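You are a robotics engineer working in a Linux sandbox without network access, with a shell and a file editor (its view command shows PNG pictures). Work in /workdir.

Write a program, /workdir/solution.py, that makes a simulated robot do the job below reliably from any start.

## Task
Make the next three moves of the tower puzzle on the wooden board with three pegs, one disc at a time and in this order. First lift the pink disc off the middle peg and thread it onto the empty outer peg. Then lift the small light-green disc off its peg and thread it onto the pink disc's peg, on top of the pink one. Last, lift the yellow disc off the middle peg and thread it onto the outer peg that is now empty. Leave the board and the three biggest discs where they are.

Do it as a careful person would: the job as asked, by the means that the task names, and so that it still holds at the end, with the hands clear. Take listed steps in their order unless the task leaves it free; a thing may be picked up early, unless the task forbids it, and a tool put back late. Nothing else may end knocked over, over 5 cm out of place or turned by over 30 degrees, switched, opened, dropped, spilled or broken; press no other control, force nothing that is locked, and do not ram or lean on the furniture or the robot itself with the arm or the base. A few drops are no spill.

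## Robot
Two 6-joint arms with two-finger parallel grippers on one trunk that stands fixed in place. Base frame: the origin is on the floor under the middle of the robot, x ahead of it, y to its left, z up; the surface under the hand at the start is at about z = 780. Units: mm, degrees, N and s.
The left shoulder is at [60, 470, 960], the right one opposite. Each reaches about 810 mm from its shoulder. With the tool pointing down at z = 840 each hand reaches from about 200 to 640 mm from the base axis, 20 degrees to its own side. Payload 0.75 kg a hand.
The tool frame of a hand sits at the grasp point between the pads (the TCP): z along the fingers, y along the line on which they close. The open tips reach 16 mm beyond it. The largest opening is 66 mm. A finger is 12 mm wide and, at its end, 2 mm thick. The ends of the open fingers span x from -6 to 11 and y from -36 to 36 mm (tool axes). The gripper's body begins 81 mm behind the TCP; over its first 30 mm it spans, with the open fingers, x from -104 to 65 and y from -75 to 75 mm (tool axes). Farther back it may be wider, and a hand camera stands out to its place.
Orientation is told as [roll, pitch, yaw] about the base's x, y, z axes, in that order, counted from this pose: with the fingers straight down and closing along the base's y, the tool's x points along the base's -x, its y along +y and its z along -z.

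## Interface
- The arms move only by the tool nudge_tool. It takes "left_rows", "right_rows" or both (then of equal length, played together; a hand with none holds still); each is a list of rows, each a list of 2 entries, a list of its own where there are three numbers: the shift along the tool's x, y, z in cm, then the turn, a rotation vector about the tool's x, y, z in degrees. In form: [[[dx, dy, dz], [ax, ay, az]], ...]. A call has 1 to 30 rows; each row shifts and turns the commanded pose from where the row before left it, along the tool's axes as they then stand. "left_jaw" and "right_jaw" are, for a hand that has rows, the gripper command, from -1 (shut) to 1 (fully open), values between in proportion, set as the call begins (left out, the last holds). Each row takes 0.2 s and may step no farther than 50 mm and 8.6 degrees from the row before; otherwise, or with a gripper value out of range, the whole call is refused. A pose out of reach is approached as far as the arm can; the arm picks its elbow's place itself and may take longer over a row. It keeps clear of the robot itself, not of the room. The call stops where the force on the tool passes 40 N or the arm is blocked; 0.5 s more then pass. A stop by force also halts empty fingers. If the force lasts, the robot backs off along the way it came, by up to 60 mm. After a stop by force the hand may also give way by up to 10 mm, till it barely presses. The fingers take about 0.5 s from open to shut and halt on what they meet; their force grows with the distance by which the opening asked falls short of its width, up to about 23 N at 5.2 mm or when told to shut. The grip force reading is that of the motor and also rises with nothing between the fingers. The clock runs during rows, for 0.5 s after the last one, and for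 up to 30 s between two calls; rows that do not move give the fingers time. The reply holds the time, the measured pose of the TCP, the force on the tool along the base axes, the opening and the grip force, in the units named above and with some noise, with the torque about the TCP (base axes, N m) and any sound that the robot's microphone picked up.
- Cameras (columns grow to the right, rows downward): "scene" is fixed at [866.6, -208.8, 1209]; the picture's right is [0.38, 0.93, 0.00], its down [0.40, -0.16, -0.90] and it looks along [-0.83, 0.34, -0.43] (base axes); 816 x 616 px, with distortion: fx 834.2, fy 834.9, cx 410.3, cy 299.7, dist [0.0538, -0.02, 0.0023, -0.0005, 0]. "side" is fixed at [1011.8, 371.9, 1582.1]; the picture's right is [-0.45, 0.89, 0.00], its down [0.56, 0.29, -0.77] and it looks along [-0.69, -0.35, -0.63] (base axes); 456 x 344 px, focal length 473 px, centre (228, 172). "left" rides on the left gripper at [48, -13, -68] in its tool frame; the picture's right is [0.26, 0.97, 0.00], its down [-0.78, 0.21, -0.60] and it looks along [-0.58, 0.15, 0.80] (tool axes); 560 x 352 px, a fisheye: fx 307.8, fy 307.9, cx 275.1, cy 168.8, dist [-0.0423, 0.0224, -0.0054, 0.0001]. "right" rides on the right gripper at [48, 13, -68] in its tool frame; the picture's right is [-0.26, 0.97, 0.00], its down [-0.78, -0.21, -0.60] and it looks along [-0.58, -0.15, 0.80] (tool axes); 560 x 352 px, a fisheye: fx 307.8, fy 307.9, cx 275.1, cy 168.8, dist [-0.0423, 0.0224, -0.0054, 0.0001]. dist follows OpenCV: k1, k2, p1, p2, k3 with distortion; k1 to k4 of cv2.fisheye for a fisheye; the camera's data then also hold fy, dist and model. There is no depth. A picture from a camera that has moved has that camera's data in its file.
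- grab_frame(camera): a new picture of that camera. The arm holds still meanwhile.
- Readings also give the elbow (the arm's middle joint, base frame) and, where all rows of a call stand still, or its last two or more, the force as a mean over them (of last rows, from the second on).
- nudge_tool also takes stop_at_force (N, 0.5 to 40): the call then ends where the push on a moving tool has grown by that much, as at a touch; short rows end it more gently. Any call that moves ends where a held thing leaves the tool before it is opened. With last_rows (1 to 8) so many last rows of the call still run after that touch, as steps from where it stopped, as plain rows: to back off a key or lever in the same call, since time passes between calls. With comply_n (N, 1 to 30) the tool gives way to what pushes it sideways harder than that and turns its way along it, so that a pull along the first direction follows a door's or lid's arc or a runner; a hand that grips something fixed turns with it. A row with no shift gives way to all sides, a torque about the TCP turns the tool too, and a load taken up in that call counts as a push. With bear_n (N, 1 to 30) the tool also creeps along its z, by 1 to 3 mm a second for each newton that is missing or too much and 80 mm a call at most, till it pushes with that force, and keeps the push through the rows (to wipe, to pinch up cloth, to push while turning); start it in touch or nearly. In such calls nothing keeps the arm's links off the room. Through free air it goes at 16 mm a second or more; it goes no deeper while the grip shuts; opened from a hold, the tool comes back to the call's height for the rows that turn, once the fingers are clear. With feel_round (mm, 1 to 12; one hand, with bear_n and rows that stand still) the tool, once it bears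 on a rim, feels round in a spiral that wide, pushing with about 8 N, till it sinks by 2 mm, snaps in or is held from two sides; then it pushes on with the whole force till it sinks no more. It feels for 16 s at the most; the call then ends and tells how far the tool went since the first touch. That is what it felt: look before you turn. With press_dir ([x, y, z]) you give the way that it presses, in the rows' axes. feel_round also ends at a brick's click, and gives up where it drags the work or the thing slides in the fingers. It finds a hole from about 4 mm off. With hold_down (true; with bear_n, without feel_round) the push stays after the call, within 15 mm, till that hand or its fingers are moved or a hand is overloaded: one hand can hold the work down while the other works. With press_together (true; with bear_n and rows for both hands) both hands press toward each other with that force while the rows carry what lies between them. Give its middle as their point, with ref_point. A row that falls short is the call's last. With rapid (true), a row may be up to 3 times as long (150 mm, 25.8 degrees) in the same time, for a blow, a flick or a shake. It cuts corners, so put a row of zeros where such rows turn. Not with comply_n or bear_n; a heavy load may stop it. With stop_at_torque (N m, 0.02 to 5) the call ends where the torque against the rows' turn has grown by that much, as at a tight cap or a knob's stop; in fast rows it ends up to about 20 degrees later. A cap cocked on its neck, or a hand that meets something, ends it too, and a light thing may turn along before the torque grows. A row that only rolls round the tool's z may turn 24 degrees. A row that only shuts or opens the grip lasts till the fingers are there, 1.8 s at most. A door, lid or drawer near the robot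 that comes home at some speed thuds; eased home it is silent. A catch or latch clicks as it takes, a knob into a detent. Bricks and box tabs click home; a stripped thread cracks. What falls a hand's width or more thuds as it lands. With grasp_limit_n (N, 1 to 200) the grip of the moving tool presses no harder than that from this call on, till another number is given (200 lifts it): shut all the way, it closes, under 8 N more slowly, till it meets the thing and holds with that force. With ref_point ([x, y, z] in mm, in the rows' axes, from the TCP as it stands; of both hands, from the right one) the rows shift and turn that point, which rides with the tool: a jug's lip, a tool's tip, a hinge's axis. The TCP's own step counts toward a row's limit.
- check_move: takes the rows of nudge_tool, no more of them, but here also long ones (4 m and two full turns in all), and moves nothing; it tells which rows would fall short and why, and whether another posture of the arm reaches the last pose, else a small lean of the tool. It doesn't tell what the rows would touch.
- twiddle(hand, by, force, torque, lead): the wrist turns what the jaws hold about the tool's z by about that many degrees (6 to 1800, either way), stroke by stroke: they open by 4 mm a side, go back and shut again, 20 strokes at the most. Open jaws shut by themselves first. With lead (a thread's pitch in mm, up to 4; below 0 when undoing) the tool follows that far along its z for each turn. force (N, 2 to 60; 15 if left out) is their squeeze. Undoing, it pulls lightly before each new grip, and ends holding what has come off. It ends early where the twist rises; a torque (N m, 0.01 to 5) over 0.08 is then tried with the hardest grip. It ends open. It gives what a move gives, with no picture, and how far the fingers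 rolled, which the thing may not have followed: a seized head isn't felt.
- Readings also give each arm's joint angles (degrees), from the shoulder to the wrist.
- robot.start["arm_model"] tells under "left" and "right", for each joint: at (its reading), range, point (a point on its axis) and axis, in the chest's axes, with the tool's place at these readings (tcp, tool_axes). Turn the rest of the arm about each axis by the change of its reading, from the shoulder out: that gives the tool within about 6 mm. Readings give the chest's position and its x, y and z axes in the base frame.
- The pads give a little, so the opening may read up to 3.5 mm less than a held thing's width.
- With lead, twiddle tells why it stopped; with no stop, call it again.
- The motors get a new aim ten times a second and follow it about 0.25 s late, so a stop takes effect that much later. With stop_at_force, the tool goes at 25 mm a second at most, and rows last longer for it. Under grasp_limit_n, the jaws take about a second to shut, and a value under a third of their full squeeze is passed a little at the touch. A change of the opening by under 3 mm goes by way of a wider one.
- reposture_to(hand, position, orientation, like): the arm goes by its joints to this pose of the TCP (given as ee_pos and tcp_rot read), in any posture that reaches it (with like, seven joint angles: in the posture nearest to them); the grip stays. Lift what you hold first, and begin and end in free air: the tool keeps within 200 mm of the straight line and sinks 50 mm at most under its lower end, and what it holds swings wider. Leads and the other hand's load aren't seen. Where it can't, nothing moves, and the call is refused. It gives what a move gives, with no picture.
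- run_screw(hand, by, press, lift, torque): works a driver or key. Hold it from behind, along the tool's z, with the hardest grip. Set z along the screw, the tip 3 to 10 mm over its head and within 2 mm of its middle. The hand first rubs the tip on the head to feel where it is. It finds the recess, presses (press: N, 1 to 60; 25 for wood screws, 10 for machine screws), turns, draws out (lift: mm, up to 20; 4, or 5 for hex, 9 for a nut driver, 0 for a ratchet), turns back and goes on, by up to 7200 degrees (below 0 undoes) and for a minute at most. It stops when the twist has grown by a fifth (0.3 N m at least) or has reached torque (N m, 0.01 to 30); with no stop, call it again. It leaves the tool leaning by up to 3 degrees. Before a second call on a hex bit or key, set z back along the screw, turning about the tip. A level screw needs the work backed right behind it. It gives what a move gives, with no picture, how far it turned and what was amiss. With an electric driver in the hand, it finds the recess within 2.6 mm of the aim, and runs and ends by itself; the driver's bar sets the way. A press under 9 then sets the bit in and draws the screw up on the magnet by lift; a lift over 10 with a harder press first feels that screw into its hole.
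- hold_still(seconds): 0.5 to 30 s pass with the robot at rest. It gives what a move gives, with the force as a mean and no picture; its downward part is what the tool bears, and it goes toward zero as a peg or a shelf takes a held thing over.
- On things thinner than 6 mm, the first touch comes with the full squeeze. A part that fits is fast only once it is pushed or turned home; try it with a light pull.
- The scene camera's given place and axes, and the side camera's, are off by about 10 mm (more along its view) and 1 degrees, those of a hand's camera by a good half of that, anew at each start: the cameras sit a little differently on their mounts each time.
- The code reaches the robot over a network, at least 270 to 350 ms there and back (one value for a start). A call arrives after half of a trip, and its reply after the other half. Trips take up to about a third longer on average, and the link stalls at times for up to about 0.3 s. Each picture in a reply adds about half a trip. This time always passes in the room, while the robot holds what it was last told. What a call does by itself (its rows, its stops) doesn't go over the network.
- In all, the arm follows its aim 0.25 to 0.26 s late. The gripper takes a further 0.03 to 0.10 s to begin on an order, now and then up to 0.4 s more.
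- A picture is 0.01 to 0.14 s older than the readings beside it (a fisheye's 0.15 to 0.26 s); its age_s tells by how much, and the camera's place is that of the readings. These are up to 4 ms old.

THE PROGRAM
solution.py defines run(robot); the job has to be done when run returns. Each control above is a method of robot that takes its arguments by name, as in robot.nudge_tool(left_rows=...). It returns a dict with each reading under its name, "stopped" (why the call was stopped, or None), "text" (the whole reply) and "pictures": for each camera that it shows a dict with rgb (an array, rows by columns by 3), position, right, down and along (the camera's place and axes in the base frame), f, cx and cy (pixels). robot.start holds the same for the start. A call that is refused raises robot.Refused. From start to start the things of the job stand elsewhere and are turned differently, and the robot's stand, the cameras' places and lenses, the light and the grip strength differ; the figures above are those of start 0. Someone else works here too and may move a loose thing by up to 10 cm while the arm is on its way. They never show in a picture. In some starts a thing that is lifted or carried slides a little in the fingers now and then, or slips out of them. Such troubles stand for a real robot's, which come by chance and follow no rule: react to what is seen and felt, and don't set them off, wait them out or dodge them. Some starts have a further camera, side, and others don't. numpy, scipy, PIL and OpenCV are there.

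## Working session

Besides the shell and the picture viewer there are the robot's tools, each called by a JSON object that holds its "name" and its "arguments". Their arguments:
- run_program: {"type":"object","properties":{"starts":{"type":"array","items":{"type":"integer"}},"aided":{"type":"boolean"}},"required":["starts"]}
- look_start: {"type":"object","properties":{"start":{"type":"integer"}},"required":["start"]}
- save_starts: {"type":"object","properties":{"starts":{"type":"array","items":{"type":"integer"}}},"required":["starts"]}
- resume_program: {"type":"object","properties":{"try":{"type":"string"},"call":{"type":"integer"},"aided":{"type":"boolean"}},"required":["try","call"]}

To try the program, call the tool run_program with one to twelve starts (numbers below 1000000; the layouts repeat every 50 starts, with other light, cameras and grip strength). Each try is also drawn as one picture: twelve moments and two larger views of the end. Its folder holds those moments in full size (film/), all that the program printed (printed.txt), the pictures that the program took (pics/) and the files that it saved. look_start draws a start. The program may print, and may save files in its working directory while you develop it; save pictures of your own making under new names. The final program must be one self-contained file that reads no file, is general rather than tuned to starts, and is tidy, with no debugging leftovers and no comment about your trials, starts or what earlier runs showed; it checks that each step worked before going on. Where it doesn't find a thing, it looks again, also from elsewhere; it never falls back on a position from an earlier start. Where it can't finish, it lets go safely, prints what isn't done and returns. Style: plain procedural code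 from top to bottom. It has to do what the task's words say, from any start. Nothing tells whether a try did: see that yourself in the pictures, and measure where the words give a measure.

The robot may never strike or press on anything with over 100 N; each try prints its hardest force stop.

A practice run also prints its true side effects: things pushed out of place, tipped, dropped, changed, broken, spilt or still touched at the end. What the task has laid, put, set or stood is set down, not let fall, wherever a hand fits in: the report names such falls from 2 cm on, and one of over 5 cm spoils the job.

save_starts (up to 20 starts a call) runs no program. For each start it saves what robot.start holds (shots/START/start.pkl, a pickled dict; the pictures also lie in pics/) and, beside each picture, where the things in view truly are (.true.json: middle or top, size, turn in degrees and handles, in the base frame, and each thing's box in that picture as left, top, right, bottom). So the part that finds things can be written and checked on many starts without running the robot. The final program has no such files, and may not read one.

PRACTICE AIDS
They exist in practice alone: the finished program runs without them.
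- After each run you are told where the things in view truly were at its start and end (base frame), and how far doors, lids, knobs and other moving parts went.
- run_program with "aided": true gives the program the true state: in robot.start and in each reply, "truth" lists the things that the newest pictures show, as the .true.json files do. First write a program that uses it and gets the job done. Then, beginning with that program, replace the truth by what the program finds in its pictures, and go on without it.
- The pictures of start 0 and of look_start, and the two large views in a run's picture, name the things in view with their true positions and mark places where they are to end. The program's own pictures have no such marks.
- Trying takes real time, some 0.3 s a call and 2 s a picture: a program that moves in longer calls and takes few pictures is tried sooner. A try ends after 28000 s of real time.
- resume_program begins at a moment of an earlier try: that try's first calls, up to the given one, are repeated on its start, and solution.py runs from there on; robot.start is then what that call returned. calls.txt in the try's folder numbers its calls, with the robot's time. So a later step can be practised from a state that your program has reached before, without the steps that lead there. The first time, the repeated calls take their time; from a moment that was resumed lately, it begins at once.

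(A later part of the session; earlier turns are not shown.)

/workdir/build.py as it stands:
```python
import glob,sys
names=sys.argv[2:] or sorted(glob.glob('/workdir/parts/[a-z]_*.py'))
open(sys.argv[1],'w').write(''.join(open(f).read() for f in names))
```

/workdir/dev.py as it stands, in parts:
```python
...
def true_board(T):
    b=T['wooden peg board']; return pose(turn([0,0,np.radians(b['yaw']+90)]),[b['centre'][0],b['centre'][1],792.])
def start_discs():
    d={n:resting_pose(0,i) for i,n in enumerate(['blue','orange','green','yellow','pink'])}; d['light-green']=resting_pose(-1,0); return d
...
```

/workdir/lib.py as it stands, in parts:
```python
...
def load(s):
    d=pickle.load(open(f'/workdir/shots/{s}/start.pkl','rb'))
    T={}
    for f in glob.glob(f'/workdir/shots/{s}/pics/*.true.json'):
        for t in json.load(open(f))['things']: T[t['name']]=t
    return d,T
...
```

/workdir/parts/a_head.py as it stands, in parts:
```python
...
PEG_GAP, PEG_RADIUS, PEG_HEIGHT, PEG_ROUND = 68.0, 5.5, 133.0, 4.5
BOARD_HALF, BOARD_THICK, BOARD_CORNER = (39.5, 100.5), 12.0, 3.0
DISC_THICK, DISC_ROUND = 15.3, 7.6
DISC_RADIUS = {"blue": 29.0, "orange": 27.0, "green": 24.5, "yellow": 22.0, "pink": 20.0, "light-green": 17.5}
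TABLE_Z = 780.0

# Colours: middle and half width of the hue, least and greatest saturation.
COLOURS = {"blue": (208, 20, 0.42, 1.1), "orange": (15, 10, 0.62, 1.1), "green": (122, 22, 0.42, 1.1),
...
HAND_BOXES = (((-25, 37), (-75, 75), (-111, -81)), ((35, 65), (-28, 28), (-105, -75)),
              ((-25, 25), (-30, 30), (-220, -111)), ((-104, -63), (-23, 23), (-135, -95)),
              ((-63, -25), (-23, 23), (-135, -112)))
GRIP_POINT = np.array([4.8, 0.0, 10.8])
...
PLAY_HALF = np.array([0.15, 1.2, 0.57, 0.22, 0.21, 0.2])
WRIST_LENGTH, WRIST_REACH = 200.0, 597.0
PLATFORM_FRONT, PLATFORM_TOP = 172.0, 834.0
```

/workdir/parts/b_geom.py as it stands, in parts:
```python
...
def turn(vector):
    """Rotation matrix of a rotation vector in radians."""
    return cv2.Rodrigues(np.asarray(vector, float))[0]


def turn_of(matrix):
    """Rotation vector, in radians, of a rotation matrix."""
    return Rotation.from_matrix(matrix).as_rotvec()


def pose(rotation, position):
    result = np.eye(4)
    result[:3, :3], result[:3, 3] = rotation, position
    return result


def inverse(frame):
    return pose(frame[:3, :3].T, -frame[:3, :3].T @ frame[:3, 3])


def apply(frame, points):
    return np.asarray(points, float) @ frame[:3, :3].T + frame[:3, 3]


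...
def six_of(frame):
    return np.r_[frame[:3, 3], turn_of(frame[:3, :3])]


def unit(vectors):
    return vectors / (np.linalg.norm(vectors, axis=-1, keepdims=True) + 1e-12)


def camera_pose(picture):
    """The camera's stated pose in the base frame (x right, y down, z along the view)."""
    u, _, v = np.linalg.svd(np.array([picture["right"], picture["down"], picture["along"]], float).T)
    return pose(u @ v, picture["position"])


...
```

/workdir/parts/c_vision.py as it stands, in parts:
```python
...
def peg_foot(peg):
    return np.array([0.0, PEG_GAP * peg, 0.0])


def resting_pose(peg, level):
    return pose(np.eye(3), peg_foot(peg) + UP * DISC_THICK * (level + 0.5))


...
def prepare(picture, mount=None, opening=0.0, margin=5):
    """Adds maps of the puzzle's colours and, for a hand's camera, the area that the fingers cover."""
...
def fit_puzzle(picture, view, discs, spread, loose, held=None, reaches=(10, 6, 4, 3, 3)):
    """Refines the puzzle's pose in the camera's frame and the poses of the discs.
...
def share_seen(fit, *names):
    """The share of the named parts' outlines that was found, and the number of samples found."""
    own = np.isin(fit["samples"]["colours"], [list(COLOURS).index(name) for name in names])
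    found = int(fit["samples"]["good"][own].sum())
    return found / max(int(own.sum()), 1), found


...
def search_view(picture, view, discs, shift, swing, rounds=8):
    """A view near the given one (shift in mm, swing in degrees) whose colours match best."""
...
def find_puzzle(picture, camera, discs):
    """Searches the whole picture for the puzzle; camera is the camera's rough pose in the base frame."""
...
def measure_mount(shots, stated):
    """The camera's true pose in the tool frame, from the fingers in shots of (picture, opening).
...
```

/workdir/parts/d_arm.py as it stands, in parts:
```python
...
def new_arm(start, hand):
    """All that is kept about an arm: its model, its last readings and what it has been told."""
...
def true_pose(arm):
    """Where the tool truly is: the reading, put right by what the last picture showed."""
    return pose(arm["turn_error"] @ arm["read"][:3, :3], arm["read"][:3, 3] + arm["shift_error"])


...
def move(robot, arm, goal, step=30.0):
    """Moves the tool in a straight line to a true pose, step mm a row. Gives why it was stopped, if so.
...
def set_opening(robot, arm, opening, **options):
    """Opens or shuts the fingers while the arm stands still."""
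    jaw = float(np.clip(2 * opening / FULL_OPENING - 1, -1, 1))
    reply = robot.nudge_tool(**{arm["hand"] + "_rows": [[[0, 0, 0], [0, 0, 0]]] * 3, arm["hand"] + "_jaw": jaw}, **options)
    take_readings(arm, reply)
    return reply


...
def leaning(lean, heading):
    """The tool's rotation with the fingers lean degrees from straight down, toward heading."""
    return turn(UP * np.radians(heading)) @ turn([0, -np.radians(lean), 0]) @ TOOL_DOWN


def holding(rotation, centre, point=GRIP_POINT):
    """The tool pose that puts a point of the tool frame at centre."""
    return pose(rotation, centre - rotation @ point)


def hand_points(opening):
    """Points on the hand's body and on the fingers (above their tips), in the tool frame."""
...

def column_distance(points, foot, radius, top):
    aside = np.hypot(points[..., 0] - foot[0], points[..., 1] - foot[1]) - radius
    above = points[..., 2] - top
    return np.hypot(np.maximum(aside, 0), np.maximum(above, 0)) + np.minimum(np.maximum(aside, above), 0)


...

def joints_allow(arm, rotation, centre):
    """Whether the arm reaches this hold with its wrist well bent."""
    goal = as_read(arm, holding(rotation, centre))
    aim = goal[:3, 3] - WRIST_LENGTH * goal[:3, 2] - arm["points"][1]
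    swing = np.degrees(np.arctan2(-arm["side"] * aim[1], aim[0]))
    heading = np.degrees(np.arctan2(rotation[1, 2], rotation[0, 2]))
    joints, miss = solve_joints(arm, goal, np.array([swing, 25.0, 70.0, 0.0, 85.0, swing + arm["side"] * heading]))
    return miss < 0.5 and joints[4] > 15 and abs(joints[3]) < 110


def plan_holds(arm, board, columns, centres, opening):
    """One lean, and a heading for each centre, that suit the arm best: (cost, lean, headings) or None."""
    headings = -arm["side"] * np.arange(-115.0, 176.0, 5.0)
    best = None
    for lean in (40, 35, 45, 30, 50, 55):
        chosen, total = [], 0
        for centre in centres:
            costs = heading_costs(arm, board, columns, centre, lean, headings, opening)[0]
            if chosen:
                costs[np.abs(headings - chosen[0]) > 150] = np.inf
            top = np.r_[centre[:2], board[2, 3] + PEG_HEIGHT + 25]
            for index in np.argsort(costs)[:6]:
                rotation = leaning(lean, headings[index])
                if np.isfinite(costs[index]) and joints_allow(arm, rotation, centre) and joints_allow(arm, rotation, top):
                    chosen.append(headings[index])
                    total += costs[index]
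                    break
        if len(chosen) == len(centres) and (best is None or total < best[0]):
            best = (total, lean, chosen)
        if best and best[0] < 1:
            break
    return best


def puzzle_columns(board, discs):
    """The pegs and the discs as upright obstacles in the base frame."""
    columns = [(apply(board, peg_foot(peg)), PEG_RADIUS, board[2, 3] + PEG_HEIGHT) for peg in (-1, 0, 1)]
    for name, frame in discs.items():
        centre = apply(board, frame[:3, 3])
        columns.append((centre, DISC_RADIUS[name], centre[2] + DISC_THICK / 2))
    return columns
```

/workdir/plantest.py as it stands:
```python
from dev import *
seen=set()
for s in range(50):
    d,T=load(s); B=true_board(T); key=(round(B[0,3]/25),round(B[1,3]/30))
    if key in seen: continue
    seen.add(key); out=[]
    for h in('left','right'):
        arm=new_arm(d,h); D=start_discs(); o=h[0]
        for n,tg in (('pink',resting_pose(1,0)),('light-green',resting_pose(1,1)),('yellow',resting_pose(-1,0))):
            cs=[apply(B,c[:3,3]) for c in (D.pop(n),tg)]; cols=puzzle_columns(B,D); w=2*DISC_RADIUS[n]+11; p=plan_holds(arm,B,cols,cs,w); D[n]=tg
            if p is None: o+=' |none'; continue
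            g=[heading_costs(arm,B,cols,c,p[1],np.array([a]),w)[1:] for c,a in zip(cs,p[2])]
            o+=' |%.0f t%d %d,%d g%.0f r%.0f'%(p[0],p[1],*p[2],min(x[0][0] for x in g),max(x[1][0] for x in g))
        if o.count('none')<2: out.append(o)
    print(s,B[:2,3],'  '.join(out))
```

```bash
cd /workdir; python3 - <<'E'
s=open('parts/a_head.py').read()
s=s.replace('''((-104, -63), (-23, 23), (-135, -95)),
              ((-63, -25), (-23, 23), (-135, -112)))''','''((-104, -90), (-23, 23), (-135, -95)),
              ((-90, -75), (-23, 23), (-135, -101)), ((-75, -25), (-23, 23), (-135, -109)))''')
s=s.replace("WRIST_LENGTH, WRIST_REACH = 200.0, 597.0","UPPER_ARM, FOREARM, WRIST_LENGTH, WRIST_REACH = 306.0, 300.0, 200.0, 597.0")
open('parts/a_head.py','w').write(s)
s=open('parts/d_arm.py').read()
i=s.index('def column_distance'); j=s.index('def joints_allow')
s=s[:i]+'''def column_distance(points, foot, radius, top, rounding):
    aside = np.hypot(points[..., 0] - foot[0], points[..., 1] - foot[1]) - radius + rounding
    above = points[..., 2] - top + rounding
    return np.hypot(np.maximum(aside, 0), np.maximum(above, 0)) + np.minimum(np.maximum(aside, above), 0) - rounding


def clearances(board, columns, centre, rotations, opening):
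    """For each rotation: the least gap that the hand keeps when its grip point is at centre or above it.

    columns are upright obstacles as (foot, radius, height of the top, rounding) in the base frame.
    """
    body, fingers = (np.einsum("rij,nj->rni", rotations, points - GRIP_POINT) + centre for points in hand_points(opening))
    both = np.concatenate([body, fingers], 1)
    ahead, above = both[..., 0] - PLATFORM_FRONT, both[..., 2] - PLATFORM_TOP
    gaps = [np.hypot(np.maximum(ahead, 0), np.maximum(above, 0)) + np.minimum(np.maximum(ahead, above), 0) - 4,
            body[..., 2] - board[2, 3] + BOARD_THICK - 4]
    for column in columns:
        own = np.linalg.norm((column[0] - centre)[:2]) < 10
        gaps.append(column_distance(body if own else both, *column))
    return np.min([gap.min(1) for gap in gaps], 0)


def heading_costs(arm, board, columns, centre, lean, headings, opening):
    """How bad each heading is for working at centre and straight above it, up to over the pegs."""
    rotations = np.array([leaning(lean, heading) for heading in headings])
    gaps = clearances(board, columns, centre, rotations, opening)
    fingers = rotations[:, :, 2] @ arm["turn_error"]
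    reach, bend = np.zeros(len(headings)), np.full(len(headings), 90.0)
    for height in (centre[2], board[2, 3] + OVER_PEGS):
        wrists = (np.r_[centre[:2], height] - rotations @ GRIP_POINT - arm["shift_error"]
                  - WRIST_LENGTH * fingers - arm["points"][1])
        span = np.linalg.norm(wrists, axis=1)
        slope = np.arcsin(wrists[:, 2] / span) - np.arccos(np.clip((FOREARM ** 2 + span ** 2 - UPPER_ARM ** 2)
                                                                   / (2 * FOREARM * span), -1, 1))
        forearms = np.c_[unit(wrists[:, :2]) * np.cos(slope)[:, None], np.sin(slope)]
        reach = np.maximum(reach, span)
        bend = np.minimum(bend, np.degrees(np.arccos(np.clip(np.sum(forearms * fingers, 1), -1, 1))))
    costs = (np.clip(14 - gaps, 0, None) ** 2 / 8 + np.clip(reach - 565, 0, None) ** 2 / 100
             + np.clip(35 - bend, 0, None) ** 2 / 40 + (headings / 45) ** 2 + ((lean - 42) / 7) ** 2)
    return np.where((gaps < 1) | (reach > WRIST_REACH) | (bend < 16), np.inf, costs), gaps, reach


'''+s[j:]
s=s.replace('return miss < 0.5 and joints[4] > 15 and abs(joints[3]) < 110','return miss < 0.5 and joints[4] > 0 and abs(joints[3]) < 130')
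s=s.replace('"""Whether the arm reaches this hold with its wrist well bent."""','"""Whether the joints\' ranges allow this hold."""')
s=s.replace("top = np.r_[centre[:2], board[2, 3] + PEG_HEIGHT + 25]","top = np.r_[centre[:2], board[2, 3] + OVER_PEGS]")
s=s.replace("board[2, 3] + PEG_HEIGHT) for peg","board[2, 3] + PEG_HEIGHT, PEG_ROUND) for peg").replace("centre[2] + DISC_THICK / 2))","centre[2] + DISC_THICK / 2, DISC_ROUND))")
open('parts/d_arm.py','w').write(s)
s=open('parts/a_head.py').read()
s=s.replace("TABLE_Z = 780.0\n","TABLE_Z = 780.0\nOVER_PEGS = PEG_HEIGHT + 22.0\n")
open('parts/a_head.py','w').write(s)
E
sed -i 's/+11; p=/+9; p=/' plantest.py; python3 plantest.py | cut -c1-170
```

```text
0 [421.  12.] l |4 t40 0,-85 g14 r534 |8 t50 0,-10 g8 r577 |15 t50 0,5 g7 r590  r |24 t55 0,5 g3 r580 |12 t45 15,10 g7 r586 |4 t40 0,85 g13 r555
1 [379.  25.] l |3 t45 0,-20 g11 r497 |4 t45 5,-15 g9 r570 |9 t50 0,10 g8 r578  r |24 t55 0,5 g3 r580 |11 t45 15,10 g7 r583 |3 t45 0,20 g10 r543
2 [ 471. -115.] r |2 t45 0,-20 g11 r565 |3 t45 70,-15 g14 r553 |3 t40 0,75 g13 r476
3 [258.  75.] l |5 t45 0,-95 g18 r422 |16 t30 10,-20 g6 r519 |21 t30 0,20 g6 r536
4 [421. -33.] l |3 t45 0,-20 g11 r565 |23 t55 -10,-10 g4 r585 |none  r |10 t50 0,-10 g9 r585 |5 t50 15,-5 g11 r572 |4 t40 0,85 g13 r516
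5 [350.  75.] l |3 t45 0,-20 g11 r443 |1 t45 20,-15 g14 r552 |2 t40 0,25 g11 r566  r |none |29 t55 15,15 g4 r594 |3 t45 5,25 g11 r569
6 [421. -78.] r |3 t45 0,-20 g11 r575 |2 t45 10,-15 g11 r563 |4 t45 0,80 g17 r468
10 [289.  25.] l |5 t45 0,-95 g18 r474 |8 t35 10,-20 g7 r568 |13 t35 0,15 g7 r578  r |none |13 t40 100,10 g7 r570 |5 t45 0,100 g17 r521
11 [421.  75.] l |4 t45 0,-80 g18 r471 |2 t45 15,-10 g12 r564 |4 t45 0,20 g10 r576
12 [421. -60.] r |5 t45 0,-15 g9 r579 |2 t45 10,-10 g11 r567 |4 t45 0,80 g17 r484
13 [471. -22.] l |4 t45 -5,-80 g18 r566 |27 t55 -10,-10 g4 r593 |none  r |19 t55 0,0 g5 r581 |10 t45 10,10 g7 r577 |3 t40 0,80 g13 r549
14 [309.  75.] l |2 t45 0,-25 g12 r431 |1 t40 20,-15 g13 r544 |1 t40 0,30 g12 r566  r |none |28 t50 95,15 g4 r594 |4 t40 0,25 g11 r578
16 [373. -25.] l |2 t45 0,-20 g11 r541 |14 t50 -5,-10 g6 r584 |23 t55 0,0 g5 r591  r |8 t50 0,-10 g9 r577 |3 t45 15,-5 g10 r570 |4 t45 0,20 g10 r495
17 [421.  35.] l |4 t40 0,-85 g14 r514 |4 t50 5,-10 g11 r569 |10 t50 0,5 g7 r569  r |none |20 t50 15,15 g4 r586 |4 t45 0,20 g10 r566
21 [ 421. -131.] r |1 t40 0,-35 g13 r567 |3 t45 10,-15 g11 r517 |3 t45 0,75 g17 r425
24 [353.  25.] l |3 t45 0,-20 g11 r489 |2 t45 10,-15 g11 r575 |7 t45 0,10 g7 r575  r |22 t55 0,0 g5 r588 |9 t45 15,10 g7 r576 |3 t45 0,20 g10 r535
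27 [ 421. -153.] r |1 t40 0,-35 g13 r548 |3 t45 70,-15 g14 r498 |3 t45 0,70 g17 r408
29 [388.  25.] l |4 t45 0,-20 g11 r501 |4 t50 5,-10 g11 r567 |9 t50 0,5 g7 r567  r |25 t55 0,5 g3 r582 |12 t45 15,10 g7 r586 |3 t45 0,20 g10 r546
30 [ 471. -186.] r |1 t40 -5,-35 g13 r547 |3 t45 65,-15 g14 r496 |3 t45 -5,65 g16 r422
31 [381.  75.] l |4 t45 0,-80 g18 r454 |1 t45 20,-10 g12 r562 |3 t45 0,20 g10 r562
34 [ 421. -178.] r |1 t40 0,-35 g13 r527 |3 t45 65,-15 g14 r477 |3 t45 0,65 g17 r389
41 [471.  55.] l |3 t40 0,-80 g14 r523 |5 t50 5,-10 g11 r571 |10 t50 0,5 g7 r571
43 [394.  75.] l |4 t45 0,-80 g18 r459 |1 t45 20,-10 g12 r566 |3 t45 0,20 g10 r566
```

```bash
cd /workdir; sed -i 's|(headings / 45) \*\* 2|(headings / 30) ** 2|' parts/d_arm.py
cat > parts/e_job.py <<'E'


# ---------------------------------------------------------------- looking

def trace(*words):
    pass


def upright(frame):
    """The nearest pose of a board that lies flat on the table."""
    return pose(turn(UP * np.arctan2(frame[1, 0] - frame[0, 1], frame[0, 0] + frame[1, 1])),
                np.r_[frame[:2, 3], TABLE_Z + BOARD_THICK])


def stacked_discs(job):
    return {name: resting_pose(peg, level) for peg, names in job["stacks"].items() for level, name in enumerate(names)}


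def convincing(fit):
    if fit is None:
        return False
    peg_share, peg_count = share_seen(fit, "peg")
    return peg_share > 0.55 and peg_count >= 25 and fit["samples"]["good"].mean() > 0.5


def locate_from_room(job, pictures):
    """Places the board roughly from a picture of a fixed camera."""
    for picture in pictures:
        camera = camera_pose(picture)
        fit = find_puzzle(prepare(picture), camera, stacked_discs(job))
        if convincing(fit):
            job["board"] = upright(camera @ fit["view"])
            return True
    return False


def look(robot, job, arm, search=False):
    """Takes a picture with the hand's camera and notes where the tool and a held disc truly are."""
    raw = robot.grab_frame(camera=arm["hand"])["pictures"][arm["hand"]]
    if len(arm["shots"]) < 4:
        arm["shots"].append((raw, arm["opening"]))
        arm["mount"], share = measure_mount(arm["shots"], arm["stated_mount"])
        trace("mount", six_of(arm["mount"] @ inverse(arm["stated_mount"]))[:3], share)
    picture = prepare(raw, arm["mount"], arm["opening"])
    camera = true_pose(arm) @ arm["mount"]
    view, discs, held = inverse(camera) @ job["board"], stacked_discs(job), job["held"]
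    loose = {}
    if held:
        discs[held] = inverse(job["board"]) @ true_pose(arm) @ job["in_hand"]
        loose[held] = (3.0, 3.0, 6.0)
    if search:
        fit = find_puzzle(picture, camera, discs)
    else:
        fit = fit_puzzle(picture, view, discs, (5, 2), loose, held)
        if not convincing(fit) and not held:
            fit = fit_puzzle(picture, search_view(picture, view, discs, 6.0, 3.0), discs, (8, 3), loose, held)
    trace("fit", dict(fit=fit, view=view, discs=discs, read=arm["read"], joints=arm["joints"], mount=arm["mount"],
                      opening=arm["opening"], held=held, board=job["board"], camera=camera_pose(raw), hand=arm["hand"]))
    if not convincing(fit):
        return None
    tool = job["board"] @ inverse(fit["view"]) @ inverse(arm["mount"])
    arm["shift_error"], arm["turn_error"] = tool[:3, 3] - arm["read"][:3, 3], tool[:3, :3] @ arm["read"][:3, :3].T
    if held:
        job["in_hand"] = arm["mount"] @ fit["view"] @ fit["discs"][held]
    return fit


# ---------------------------------------------------------------- the moves

def work_point(job):
    return job["in_hand"][:3, 3] if job["held"] else GRIP_POINT


def where(job, arm):
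    """The held disc's middle, or the empty hand's grip point, in the puzzle's frame."""
    return apply(inverse(job["board"]) @ true_pose(arm), work_point(job))


def go(robot, job, arm, point, rotation=None, step=30.0):
    rotation = true_pose(arm)[:3, :3] if rotation is None else rotation
    stopped = move(robot, arm, holding(rotation, apply(job["board"], point), work_point(job)), step)
    trace("go", point, where(job, arm) - point, stopped)
    return stopped


def settle_at(robot, job, arm, point, rotation, sideways, height):
    for _ in range(6):
        go(robot, job, arm, point, rotation, 12.0)
        fit = look(robot, job, arm)
        miss = where(job, arm) - point
        if fit and np.linalg.norm(miss[:2]) < sideways and abs(miss[2]) < height:
            return fit
        rotation = None
    return None


def slide(robot, job, arm, foot, heights, rotation):
    for height in heights:
        go(robot, job, arm, foot + UP * height, rotation, 8.0)
        look(robot, job, arm)


def park(robot, arm):
    now = true_pose(arm)
    move(robot, arm, pose(now[:3, :3], np.r_[now[:2, 3], max(now[2, 3], 1010)]), 40)
    move(robot, arm, pose(TOOL_DOWN, [330, arm["side"] * 420, 1060]), 40)


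def survey(robot, job, arm):
    set_opening(robot, arm, FULL_OPENING)
    centre = job["board"][:3, 3]
    move(robot, arm, pose(leaning(25, 0), [centre[0] - 85, centre[1], 985]), 40)
    return look(robot, job, arm, search=True)


def run_job(robot):
    start = robot.start
    job = {"stacks": {-1: ["light-green"], 0: ["blue", "orange", "green", "yellow", "pink"], 1: []}, "held": None}
    arms = [new_arm(start, hand) for hand in ("left", "right")]
    for arm in arms:
        picture = start["pictures"][arm["hand"]]
        arm["stated_mount"] = inverse(arm["read"]) @ camera_pose(picture)
        arm["shots"].append((picture, arm["opening"]))
    locate_from_room(job, [start["pictures"][name] for name in ("scene", "side") if name in start["pictures"]])
    trace("board", job["board"][:3, 3], np.degrees(turn_of(job["board"][:3, :3])))
    working = None
    for name, source, target in (("pink", 0, 1), ("light-green", -1, 1), ("yellow", 0, -1)):
        discs = stacked_discs(job)
        first, last = discs.pop(name)[:3, 3], resting_pose(target, len(job["stacks"][target]))[:3, 3]
        opening = 2 * DISC_RADIUS[name] + 9
        plans = [plan_holds(arm, job["board"], puzzle_columns(job["board"], discs),
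                            [apply(job["board"], first), apply(job["board"], last)], opening) for arm in arms]
        costs = [np.inf if plan is None else plan[0] + 5 * (arm is not working) for plan, arm in zip(plans, arms)]
        arm = arms[int(np.argmin(costs))]
        if arm is not working:
            park(robot, arms[1 - int(np.argmin(costs))])
            survey(robot, job, arm)
            working = arm
        _, lean, headings = plan_holds(arm, job["board"], puzzle_columns(job["board"], discs),
                                       [apply(job["board"], first), apply(job["board"], last)], opening)
        trace("plan", name, arm["hand"], lean, headings)
        pick, put = (leaning(lean, heading) for heading in headings)
        go(robot, job, arm, peg_foot(source) + UP * OVER_PEGS, pick)
        set_opening(robot, arm, opening)
        look(robot, job, arm)
        slide(robot, job, arm, peg_foot(source), np.linspace(OVER_PEGS, first[2] + 16, 4)[1:], pick)
        settle_at(robot, job, arm, first + UP * 0.5, pick, 1.0, 0.8)
        reply = set_opening(robot, arm, 0)
        trace("grip", arm["opening"], reply[arm["hand"] + "_gripper_force"], reply["stopped"])
        job["in_hand"] = inverse(true_pose(arm)) @ job["board"] @ pose(np.eye(3), first)
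        job["held"] = job["stacks"][source].pop()
        look(robot, job, arm)
        slide(robot, job, arm, peg_foot(source), np.linspace(first[2], OVER_PEGS, 6)[1:], pick)
        go(robot, job, arm, peg_foot(target) + UP * OVER_PEGS, put)
        look(robot, job, arm)
        settle_at(robot, job, arm, peg_foot(target) + UP * (PEG_HEIGHT + 14), put, 1.0, 3.0)
        slide(robot, job, arm, peg_foot(target), np.linspace(PEG_HEIGHT - 8, last[2] + 10, 5), put)
        slide(robot, job, arm, peg_foot(target), [last[2] + 0.5], put)
        set_opening(robot, arm, opening)
        job["stacks"][target].append(name)
        job["held"] = None
        look(robot, job, arm)
        go(robot, job, arm, peg_foot(target) + UP * OVER_PEGS, put, 20.0)
    park(robot, working)
E
cat > parts/z_dev.py <<'E'


import pickle, time, traceback
np.set_printoptions(precision=1, suppress=True, linewidth=200)
LOG = []
STATE = {"truth": "", "calls": 0}


def trace(*words):
    if words[0] == "fit":
        d = words[1]; fit = d["fit"]; d["call"] = STATE["calls"]
        LOG.append(("fit", d))
        if fit is None:
            print("   fit None"); return
        tool = inverse(fit["view"]) @ inverse(d["mount"]); pred = inverse(d["view"]) @ inverse(d["mount"])
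        text = "   #%d see %s d%s r%s q%.2f peg%.2f/%d" % (STATE["calls"], apply(tool, GRIP_POINT), apply(tool, GRIP_POINT) - apply(pred, GRIP_POINT),
            np.degrees(turn_of(tool[:3, :3] @ pred[:3, :3].T)), fit["samples"]["good"].mean(), *share_seen(fit, "peg"))
        if d["held"]:
            f = fit["discs"][d["held"]]
            text += " DISC %s tilt%s hand%s %.2f" % (f[:3, 3], np.degrees(f[:2, 2]), (inverse(tool) @ f)[:3, 3], share_seen(fit, d["held"])[0])
        print(text, STATE["truth"]); STATE["truth"] = ""
    else:
        print(*words)


class Proxy:
    def __init__(self, robot):
        self.robot, self.start, self.Refused, self.last = robot, robot.start, robot.Refused, {}
        self.note(robot.start)

    def note(self, r):
        for t in r.get("truth") or []:
            if t["name"] in ("wooden peg board", "pink disc", "small green disc", "yellow disc"):
                v = (tuple(t["centre"]), t.get("tilt"), t["yaw"] if "board" in t["name"] else 0)
                if self.last.get(t["name"]) != v:
                    STATE["truth"] += " T:%s%s/%s/%s" % (t["name"][0].upper(), [int(x) for x in v[0]], v[1], v[2])
                self.last[t["name"]] = v

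    def __getattr__(self, name):
        def call(**kw):
            r = getattr(self.robot, name)(**kw)
            STATE["calls"] += 1
            LOG.append((name, kw, {k: v for k, v in r.items() if k != "pictures"}))
            if name == "grab_frame":
                self.note(r)
            if r.get("stopped") or "sound" in r["text"] or "heard" in r["text"]:
                print("  !!", name, r["stopped"], [l for l in r["text"].split("\n") if "sound" in l or "heard" in l])
            return r
        return call


def run(robot):
    t = time.time()
    try:
        run_job(Proxy(robot))
    except Exception:
        print(traceback.format_exc())
    print("real time %.0f" % (time.time() - t))
    pickle.dump(LOG, open("log.pkl", "wb"))
E
python3 - <<'E'
from dev import *
t=time.time(); errs=[]
for s in range(50):
    d,T=load(s); B=true_board(T); o=[]
    for c in('scene','side'):
        p=d['pictures'][c]; f=find_puzzle(prepare(p),camera_pose(p),start_discs())
        if convincing(f):
            b=camera_pose(p)@f['view']; e=np.r_[b[:3,3]-B[:3,3],np.degrees(turn_of(upright(b)[:3,:3]@B[:3,:3].T)[2]),f['samples']['good'].mean()]; errs.append(e)
            if np.abs(e[:3]).max()>30 or abs(e[3])>3: o.append((c,e))
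        else: o.append((c,'fail',None if f is None else (f['samples']['good'].mean(),share_seen(f,'peg'))))
    if o: print(s,o)
print(np.std(errs,0),np.mean(errs,0),(time.time()-t)/100)
E
python3 build.py solution.py
```

```text
9 [('side', 'fail', None)]
13 [('side', 'fail', None)]
15 [('side', array([ 23.09, -65.65,  89.27,   4.52,   0.6 ]))]
21 [('side', 'fail', None)]
27 [('side', array([ -3.17,  -0.31,  15.65, 178.56,   0.82]))]
28 [('side', array([-10.4 ,  -4.26,  13.89, 178.11,   0.74]))]
30 [('side', 'fail', (np.float64(0.40229885057471265), (0.5614035087719298, 32)))]
32 [('side', 'fail', (np.float64(0.4307692307692308), (0.7368421052631579, 28)))]
33 [('side', array([ 37.93,  32.16, -53.81,  10.42,   0.64]))]
36 [('side', 'fail', None)]
44 [('side', array([ -0.32,  -0.06,   6.38, 178.89,   0.81]))]
48 [('side', array([ 56.66,  30.91, -52.05,   5.32,   0.7 ]))]
[11.57 12.53 15.49 31.45  0.09] [ 1.13 -0.59 -0.14  5.53  0.87] 0.9811874318122864
```

{"name": "run_program", "arguments": {"starts": [0], "aided": true}}

```text
start 0: the program ran to its end; ended at 202 s after 144 calls; force stops 0; side effects: none; picture: runs/005_start0/film.png
truly, at the start (base frame, mm): pink disc middle [421.0, 12.0, 861.0], turned -22.0 degrees; left peg top [424.0, 80.0, 792.0], turned -92.0 degrees; small green disc middle [418.0, -56.0, 800.0], turned -90.0 degrees; yellow disc middle [422.0, 11.0, 846.0], turned -39.0 degrees; right peg top [418.0, -56.0, 792.0], turned -92.0 degrees; large green disc middle [421.0, 12.0, 831.0], turned -56.0 degrees; orange disc middle [422.0, 12.0, 815.0], turned -73.0 degrees; blue disc middle [421.0, 11.0, 800.0], turned -90.0 degrees; wooden peg board middle [421.0, 12.0, 852.0], turned -92.0 degrees; terminal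 cover middle [553.0, 317.0, 816.0], turned to -0.0 degrees (shut 0.0, open 85.0); mains cord middle [673.0, -21.0, 783.0]; power unit middle [623.0, 364.0, 818.0], turned -90.0 degrees
truly, at the end (base frame, mm): pink disc middle [419.0, 78.0, 800.0], turned -38.0 degrees; left peg top [420.0, 78.0, 792.0], turned -93.0 degrees; small green disc middle [419.0, 77.0, 815.0], turned -101.0 degrees; yellow disc middle [414.0, -58.0, 800.0], turned -21.0 degrees; right peg top [414.0, -58.0, 792.0], turned -93.0 degrees; red stop button middle [581.0, 423.0, 869.0], slid to 0.0 (shut 0.0, open 4.0); terminal cover middle [553.0, 317.0, 816.0], turned to -0.0 degrees (shut 0.0, open 85.0); power unit middle [623.0, 364.0, 818.0], turned -90.0 degrees; black capacitor middle [685.0, 408.0, 863.0], turned -90.0 degrees
truly, parts that move: terminal cover turns from 0 (shut) to 85 (open) degrees: -0 at the start, -0 to -0 on the way, -0 at the end; red stop button slides from 0 (shut) to 4 (open) mm: 0 at the start, 0 to 0 on the way, 0 at the end
  -0.6 135.1] tilt[-0.3  0.2] hand[ 5.4 -0.2  8.8] 0.96  T:Y[416, 10, 927]/0/0
go [  0.   0. 155.] [-0.4  0.8 -0.2] None
   #121 see [  1.    0.4 153.5] d[-0.5 -0.7 -0.4] r[-0.   0.1 -0.1] q0.99 peg1.00/79 DISC [ -0.7   0.1 154.4] tilt[-0.4  0.2] hand[ 5.4 -0.3  9. ] 0.98  T:Y[415, 11, 947]/0/0
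go [  0. -68. 155.] [0.1 0.4 5.4] None
   #123 see [  1.1 -66.4 158.2] d[-0.4  0.3 -1.4] r[-0.2 -0.1  0.1] q0.92 peg1.00/60 DISC [ -0.2 -67.2 159.1] tilt[-0.7 -0.5] hand[ 5.3 -0.2  9. ] 0.87  T:Y[413, -56, 951]/1/0
go [  0. -68. 147.] [-0.1  0.8 -0.6] None
   #125 see [  0.9 -66.5 145. ] d[-0.4 -0.1 -0.4] r[ 0.2 -0.5  0.1] q0.93 peg1.00/83 DISC [ -0.8 -67.3 146.1] tilt[-0.4  0.1] hand[ 5.4 -0.1  8.7] 0.85  T:Y[413, -56, 938]/1/0
go [  0. -68. 147.] [-0.2  0.4  1.2] None
   #127 see [  1.8 -66.6 147.7] d[0.3 0.2 0.5] r[-0.1 -0.1  0. ] q0.92 peg1.00/78 DISC [  0.1 -67.5 148.8] tilt[-0.5  0.2] hand[ 5.4 -0.1  8.6] 0.84  T:Y[414, -57, 940]/1/0
go [  0. -68. 125.] [ 0.6 -0.7  0.1] None
   #129 see [  1.9 -67.5 123.8] d[-0.4  0.3 -0.2] r[0.  0.1 0.2] q0.92 peg0.97/92 DISC [  0.4 -68.4 124.8] tilt[-0.3  0.3] hand[ 5.3 -0.2  8.8] 0.85  T:Y[414, -58, 916]/0/0
go [  0.  -68.   98.2] [ 0.3 -0.3  0.7] None
   #131 see [  1.1 -67.1  97.6] d[-0.8  0.3 -0.2] r[ 0.2 -0.5  0.1] q0.93 peg0.96/153 DISC [ -0.5 -67.9  98.6] tilt[-0.7 -0.4] hand[ 5.3 -0.2  8.8] 0.85  T:Y[413, -57, 890]/0/0
go [  0.  -68.   71.3] [ 0.8 -0.5 -0. ] None
   #133 see [  1.6 -67.9  69.7] d[-0.8 -0.2 -0.6] r[ 0.1  0.  -0.1] q0.93 peg0.94/167 DISC [ -0.  -68.8  70.7] tilt[-0.2  0. ] hand[ 5.4 -0.2  8.7] 0.88  T:Y[414, -58, 863]/0/0
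go [  0.  -68.   44.5] [ 0.9 -0.4 -0.5] None
   #135 see [  1.7 -67.3  43.1] d[-0.8  0.2  0.2] r[ 0.   0.  -0.1] q0.81 peg0.98/130 DISC [  0.2 -68.2  44.2] tilt[-0.3  0.1] hand[ 5.3 -0.3  8.8] 0.89  T:Y[415, -57, 836]/1/0
go [  0.  -68.   17.6] [ 0.3 -0.5 -0.2] None
   #137 see [  1.6 -67.3  16.5] d[-0.3  0.2  0. ] r[-0.1  0.1  0. ] q0.76 peg0.79/84 DISC [  0.4 -68.2  17.4] tilt[-0.5  0.1] hand[ 5.1 -0.3  9.1] 0.89  T:Y[414, -57, 810]/0/0
go [  0.  -68.    8.2] [ 0.  -0.4  0.7] None
   #139 see [  0.8 -67.4   7.9] d[-0.4  0.1 -0. ] r[-0.1  0.4 -0.2] q0.82 peg0.75/79 DISC [ -0.8 -68.4   9. ] tilt[0.2 0.2] hand[ 5.4 -0.3  8.7] 0.80  T:Y[414, -57, 801]/0/0
   #141 see [  0.2 -65.1   7.5] d[-0.3  1.2 -0.3] r[-0.1  0.3 -0.2] q0.83 peg0.75/76  T:P[419, 77, 800]/0/0 T:S[419, 77, 815]/0/0 T:Y[414, -58, 800]/0/0 T:W[417, 10, 852]/0/-93.0
go [  0. -68. 155.] [-0.1 -0.5  1.6] None
real time 529
```

```bash
cd /workdir
cut -c1-210 runs/005_start0/printed.txt | head -100
```

```text
board [437.2  17.4 792. ] [ 0.   0.  -2.8]
mount [ 8.1  1.5 -9.2] 0.967741935483871
   #5 see [-66.7   2.3 183.5] d[17.9  7.2  1.8] r[ 0.2 -0.  -0.8] q0.93 peg0.99/140  T:P[421, 12, 861]/0/0 T:S[418, -56, 800]/0/0 T:Y[422, 11, 846]/0/0 T:W[421, 12, 852]/0/-92.0
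plan pink left 45 [np.float64(-0.0), np.float64(-15.0)]
go [  0.   0. 155.] [-1.2  0.3 -2.8] None
mount [ 8.1  1.6 -9.1] 0.9838709677419355
   #8 see [ -1.9   0.1 150.6] d[-0.9 -0.4 -0.2] r[-0.1 -0.2 -0.1] q0.98 peg0.98/125 
go [  0.    0.  131.6] [0.5 1.2 0.7] None
mount [ 8.   1.6 -9. ] 0.9838709677419355
   #10 see [  0.3   1.2 131.4] d[-0.3 -0.  -0.9] r[ 0.1 -0.   0.1] q0.99 peg0.98/189 
go [  0.    0.  108.2] [-0.3 -0.5  0.7] None
   #12 see [ -0.2  -0.4 109.8] d[0.1 0.1 0.8] r[-0.1  0.  -0.1] q0.94 peg0.99/219 
go [ 0.   0.  84.9] [ 0.1 -0.  -0.2] None
   #14 see [-0.2 -0.1 84.4] d[-0.3 -0.1 -0.2] r[-0. -0. -0.] q0.90 peg1.00/235 
go [ 0.   0.  69.4] [0.2 0.1 0. ] None
   #16 see [ 0.1  0.1 69.3] d[-0.1 -0.  -0.1] r[ 0.   0.1 -0. ] q0.84 peg1.00/226 
grip 38.0 22.8 None
   #18 see [ 0.3  0.3 67.7] d[ 0.1 -0.5  0.1] r[-0.  -0.  -0.1] q0.82 peg0.97/234 DISC [ 2.4  1.5 68.6] tilt[3.8 2.6] hand[ 2.6  1.1 11.7] 0.42 
go [ 0.   0.  86.1] [ 0.6  0.4 -1.2] None
   #20 see [-1.2 -0.4 84. ] d[ 0.2  0.4 -0. ] r[-0.   0.   0.1] q0.94 peg0.99/227 DISC [ 0.1  0.2 84.8] tilt[-0.2  0.7] hand[ 3.2  0.5 11.2] 0.59  T:P[419, 12, 877]/0/0 T:Y[421, 11, 846]/0/0
go [  0.    0.  103.3] [-0.1  0.2 -1.1] None
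   #22 see [ -1.2  -0.4 101.9] d[0.3 0.  0.5] r[-0.1  0.1  0.1] q0.98 peg1.00/223 DISC [ -0.2   0.1 102.9] tilt[-0.1 -0.3] hand[ 3.4  0.4 10.8] 0.90  T:P[419, 12, 895]/0/0 T:Y[419, 12, 846]/0/0
go [  0.    0.  120.5] [-0.2 -0.5 -0.4] None
   #24 see [ -0.9  -0.9 118.8] d[ 0.1  0.1 -0.3] r[ 0.  -0.2  0. ] q0.99 peg0.99/203 DISC [ -0.2  -0.5 119.7] tilt[-0.3 -0.3] hand[ 3.6  0.3 10.7] 0.98  T:P[419, 11, 912]/0/0
go [  0.    0.  137.8] [-0.7  0.2  0.1] None
   #26 see [ -1.3  -0.3 137.2] d[ 0.2 -0.1  0.2] r[ 0.1 -0.1  0. ] q0.99 peg0.99/153 DISC [ -0.2   0.1 138. ] tilt[-0.5  0.1] hand[ 3.4  0.3 11. ] 1.00  T:P[419, 12, 930]/0/0
go [  0.   0. 155.] [-0.3 -0.1  0.5] None
   #28 see [ -1.3  -0.5 154.6] d[ 0.1  0.  -0.1] r[-0.  0. -0.] q1.00 peg1.00/113 DISC [  0.1   0.  155.3] tilt[-0.6  0.4] hand[ 3.2  0.4 11.3] 1.00  T:P[419, 12, 948]/0/0
go [  0.  68. 155.] [-2.1  0.   1.9] None
   #30 see [ -3.7  68.3 155.5] d[-0.2  0.3 -0.6] r[-0.1 -0.2 -0. ] q1.00 peg1.00/91 DISC [ -2.4  68.4 156.4] tilt[-1.   0.4] hand[ 3.3  0.4 11.1] 1.00  T:P[419, 81, 949]/0/0
go [  0.  68. 147.] [ 0.2 -0.  -0.2] None
   #32 see [ -1.   67.5 146.2] d[ 0.1 -0.4  0.3] r[ 0.1  0.1 -0.1] q1.00 peg1.00/112 DISC [  0.2  67.6 147. ] tilt[-0.4 -0. ] hand[ 3.3  0.3 11. ] 1.00  T:P[422, 80, 939]/0/0
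go [  0.  68. 125.] [ 0.  -0.7  0.1] None
   #34 see [ -1.2  67.4 124.1] d[-0.   0.2 -0.2] r[-0.  -0.1  0. ] q0.98 peg1.00/150 DISC [ -0.2  67.6 125.1] tilt[-0.1  0.4] hand[ 3.4  0.4 10.8] 0.93  T:P[422, 80, 917]/0/0
go [ 0.  68.  98.2] [ 0.3 -1.   0.9] None
   #36 see [-1.3 66.9 98.1] d[-0.5 -0.  -0.1] r[-0.   0.   0.2] q0.97 peg0.99/193 DISC [ 0.1 67.  99. ] tilt[-0.9  0.7] hand[ 3.2  0.4 11.1] 0.88  T:P[422, 79, 891]/0/0
go [ 0.  68.  71.3] [ 0.3  0.3 -0.4] None
   #38 see [-1.2 68.1 70. ] d[-0.1 -0.1  0. ] r[0.  0.3 0. ] q0.95 peg1.00/203 DISC [-0.1 68.1 70.9] tilt[-0.2 -0.3] hand[ 3.4  0.3 10.9] 0.94  T:P[422, 80, 863]/0/0 T:S[417, -56, 800]/0/0 T:W[420, 12, 852]/0/-
go [ 0.  68.  44.5] [0.7 0.4 0.5] None
   #40 see [-1.  68.2 43.8] d[-0.7 -0.2 -0.3] r[ 0.  -0.2  0.1] q0.88 peg0.93/156 DISC [ 0.  68.2 44.7] tilt[-0.8 -0.3] hand[ 3.4  0.3 10.9] 1.00  T:P[423, 80, 837]/0/0
go [ 0.  68.  17.6] [-0.3  0.7 -1.3] None
   #42 see [-1.2 68.7 15.4] d[ 0.1  0.1 -0.1] r[ 0.1  0.2 -0. ] q0.81 peg0.84/93 DISC [ 0.4 68.8 16.3] tilt[-0.  0.] hand[ 3.1  0.4 11.3] 0.92  T:P[422, 81, 809]/0/0
go [ 0.  68.   8.2] [-0.5 -0.8  0.4] None
   #44 see [-0.8 66.9  7.9] d[ 1.2 -0.2  0.3] r[ 0.  -0.2 -0.4] q0.86 peg0.83/88 DISC [ 0.7 67.   8.8] tilt[-1.2  0.3] hand[ 3.1  0.4 11.2] 0.82  T:P[421, 79, 801]/1/0 T:Y[418, 12, 846]/0/0
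   #46 see [-1.7 65.9  7.9] d[-0.4 -0.5  0.1] r[0.1 0.3 0.2] q0.91 peg0.83/85  T:P[422, 80, 800]/0/0 T:Y[419, 12, 846]/0/0 T:W[420, 13, 852]/0/-92.0
go [  0.  68. 155.] [0.3 0.2 1.9] None
plan light-green left 50 [np.float64(-0.0), np.float64(-10.0)]
go [  0. -68. 155.] [ 0.8 -0.6 -1.6] None
   #50 see [  1.  -69.4 154.5] d[ 0.1 -0.4  0.8] r[-0.1 -0.3 -0.1] q0.98 peg0.98/162 
go [  0.  -68.  111.2] [-0.2  0.1 -1. ] None
   #52 see [ -0.5 -67.9 110.6] d[-0.3 -0.   0.3] r[-0.1  0.1 -0.1] q0.97 peg0.98/234 
go [  0.  -68.   67.4] [-0.4  0.7 -0.5] None
   #54 see [ -0.8 -67.6  66.4] d[-0.4 -0.2 -0.5] r[ 0.2  0.  -0.1] q0.83 peg0.90/223 
go [  0.  -68.   23.6] [ 0.9 -0.7  0.5] None
   #56 see [  0.8 -69.   24.5] d[-0.1 -0.3  0.4] r[-0.2  0.2 -0.1] q0.72 peg0.77/128 
go [  0.  -68.    8.2] [0.4 0.8 0. ] None
   #58 see [  0.1 -67.3   7.9] d[-0.3 -0.1 -0.3] r[-0.   0.2 -0. ] q0.71 peg0.69/83 
grip 33.3 23.0 None
   #60 see [  0.4 -67.8   7.9] d[0.2 0.1 0.2] r[-0.  -0.3  0.1] q0.68 peg0.67/89 DISC [  1.1 -67.3   8. ] tilt[2.4 1.7] hand[ 4.3  0.5 11.3] 0.76  T:S[417, -55, 800]/1/0
go [  0.  -68.   37.1] [ 0.3  1.9 -7.1] None
   #62 see [  0.5 -68.1  30.7] d[ 0.9 -1.5  0.7] r[ 0.  -0.2  0.2] q0.74 peg0.77/142 DISC [  1.9 -67.6  30.7] tilt[1.2 0.5] hand[ 3.8  0.5 11.9] 0.88  T:P[421, 82, 800]/0/0 T:S[417, -54, 824]/2/0 T:Y[418, 14, 8
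go [  0.  -68.   66.6] [-0.3 -1.5  1. ] None
   #64 see [ -1.1 -68.9  66.6] d[ 0.7  1.1 -0.9] r[ 0.2 -0.   0.3] q0.83 peg0.88/209 DISC [ -0.6 -68.6  66.9] tilt[ 0.8 -0.9] hand[ 4.3  0.2 11. ] 0.86  T:P[421, 81, 800]/0/0 T:S[415, -55, 859]/1/0 T:W[419, 14,
go [  0.  -68.   96.1] [0.6 0.2 0.7] None
   #66 see [  1.  -67.9  96.8] d[0.9 0.1 0.3] r[-0.1  0.1  0.3] q0.90 peg0.95/216 DISC [  1.5 -67.6  97.1] tilt[ 0.4 -0.4] hand[ 4.2  0.3 11. ] 0.90  T:S[416, -54, 889]/1/0 T:Y[417, 13, 846]/0/0
go [  0.  -68.  125.5] [-0.3  0.4  1.1] None
   #68 see [ -0.4 -67.9 126.3] d[ 0.5  0.  -0.1] r[ 0.  -0.1  0.1] q0.96 peg0.97/193 DISC [  0.5 -67.5 126.6] tilt[-0.8 -0.5] hand[ 4.   0.4 11.3] 0.87  T:S[414, -54, 919]/1/0
go [  0. -68. 155.] [ 0.3 -0.3 -0.7] None
   #70 see [ -0.9 -68.6 153.9] d[-0.3  0.2 -0.1] r[ 0.1 -0.   0. ] q0.94 peg0.98/164 DISC [  0.1 -68.2 154.2] tilt[-0.9 -0.7] hand[ 3.9  0.3 11.4] 0.82  T:S[414, -55, 947]/1/0
go [  0.  68. 155.] [-2.9  2.5  4.1] None
   #72 see [ -4.4  70.5 157.9] d[-0.5  0.3 -1. ] r[-0.1  0.1 -0. ] q0.98 peg1.00/73 DISC [ -3.3  70.8 158.2] tilt[-1.1 -0.6] hand[ 3.8  0.4 11.5] 0.94  T:S[417, 85, 950]/1/0
go [  0.  68. 147.] [-0.2  2.5 -3.4] None
   #74 see [ -1.6  70.  143.7] d[-0.2 -0.3  0.4] r[0.2 0.1 0. ] q0.99 peg1.00/97 DISC [ -0.6  70.2 144. ] tilt[-0.9 -1.8] hand[ 3.9  0.4 11.3] 0.96  T:S[420, 84, 936]/2/0
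go [  0.  68. 147.] [ 0.4 -1.3 -0.6] None
   #76 see [ -0.5  66.4 145.9] d[ 0.1 -0.  -0.2] r[-0.1  0.1 -0. ] q0.98 peg1.00/99 DISC [  0.5  66.7 146.3] tilt[-1.  -1.4] hand[ 3.9  0.4 11.3] 0.94  T:S[421, 80, 938]/1/0
go [  0.  68. 147.] [ 0.5 -0.7  2. ] None
   #78 see [ -0.5  67.3 148.5] d[ 0.   0.2 -0.2] r[0.  0.1 0. ] q0.99 peg1.00/93 DISC [  0.7  67.6 148.8] tilt[-1.1 -1.5] hand[ 3.8  0.4 11.5] 0.96  T:S[421, 81, 941]/2/0
go [  0.  68. 125.] [-0.4  0.1  0. ] None
   #80 see [ -0.9  67.8 124.4] d[ 0.7 -0.1 -0.3] r[-0.1  0.1  0. ] q0.97 peg1.00/132 DISC [  0.   68.1 124.8] tilt[-0.7 -1.1] hand[ 3.9  0.4 11.2] 0.88  T:S[420, 82, 917]/1/0 T:W[419, 14, 853]/0/-93.0
go [  0.  68. 102.] [ 1.  -0.2 -1.7] None
   #82 see [ -0.9  67.5 100.3] d[-1.   0.1  0.4] r[ 0.  -0.5  0. ] q1.00 peg1.00/174 DISC [ -0.4  67.7 100.7] tilt[-0.9 -1.1] hand[ 4.2  0.3 10.9] 0.98  T:S[420, 81, 893]/1/0 T:Y[417, 14, 846]/0/0 T:W[419, 14, 
go [ 0. 68. 79.] [-0.1  1.  -0.7] None
   #84 see [-0.5 68.7 77.9] d[ 0.2 -0.  -0. ] r[0.  0.1 0.1] q0.97 peg0.99/184 DISC [ 0.6 69.  78.2] tilt[-0.5 -1.1] hand[ 3.9  0.4 11.3] 0.98  T:S[421, 83, 870]/1/0
go [ 0. 68. 56.] [-0.   0.7 -0.5] None
   #86 see [-1.1 68.  54.7] d[-0.  -0.5 -0.5] r[ 0.1  0.1 -0.1] q0.88 peg0.99/167 DISC [ 0.2 68.4 55. ] tilt[ 0.1 -0.9] hand[ 3.8  0.6 11.5] 0.74  T:P[420, 81, 800]/0/0 T:S[420, 82, 847]/2/0
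go [ 0. 68. 33.] [ 0.2 -0.7  0.2] None
   #88 see [-1.4 67.  33.3] d[-0.3  0.1  0.5] r[0.  0.3 0.1] q0.70 peg0.83/115 DISC [ 0.4 67.5 33.7] tilt[2.  0.1] hand[ 3.4  0.7 11.9] 0.42  T:S[420, 81, 826]/1/0 T:W[418, 14, 852]/0/-93.0
go [ 0.  68.  23.5] [ 0.1 -0.3  0.2] None
   #90 see [-1.6 67.2 23.3] d[ 0.   0.  -0.1] r[ 0.  -0.1 -0. ] q0.72 peg0.83/95 DISC [ 2.  67.9 23.6] tilt[5.8 0.4] hand[ 2.3  1.1 13.3] 0.55  T:S[420, 81, 816]/1/0
   #92 see [-1.7 67.5 23. ] d[ 0.2 -0.1 -0. ] r[-0. -0.  0.] q0.74 peg0.84/95  T:S[420, 82, 815]/0/0
go [  0.  68. 155.] [-0.6 -0.5  1.6] None
mount [-6.7 -1.5 -0.6] 0.967741935483871
   #98 see [-69.2   5.8 181. ] d[21.   5.7  3. ] r[-2.3 -1.1  4. ] q0.97 peg0.98/129 
plan yellow right 45 [np.float64(0.0), np.float64(20.0)]
go [  0.   0. 155.] [-3.8  2.8  2.1] None
mount [-6.7 -1.5 -0.6] 0.9758064516129032
   #101 see [ -5.3   3.8 155.7] d[-2.2  0.7  0.8] r[-1.3 -0.2 -0.4] q1.00 peg1.00/84 
go [  0.    0.  126.5] [ 0.3 -0.2 -0.5] None
mount [-6.7 -1.5 -0.6] 0.9758064516129032
   #103 see [  0.2   0.1 126. ] d[-0.2  0.3 -0.1] r[ 0.  -0.2 -0. ] q1.00 peg1.00/156 
```

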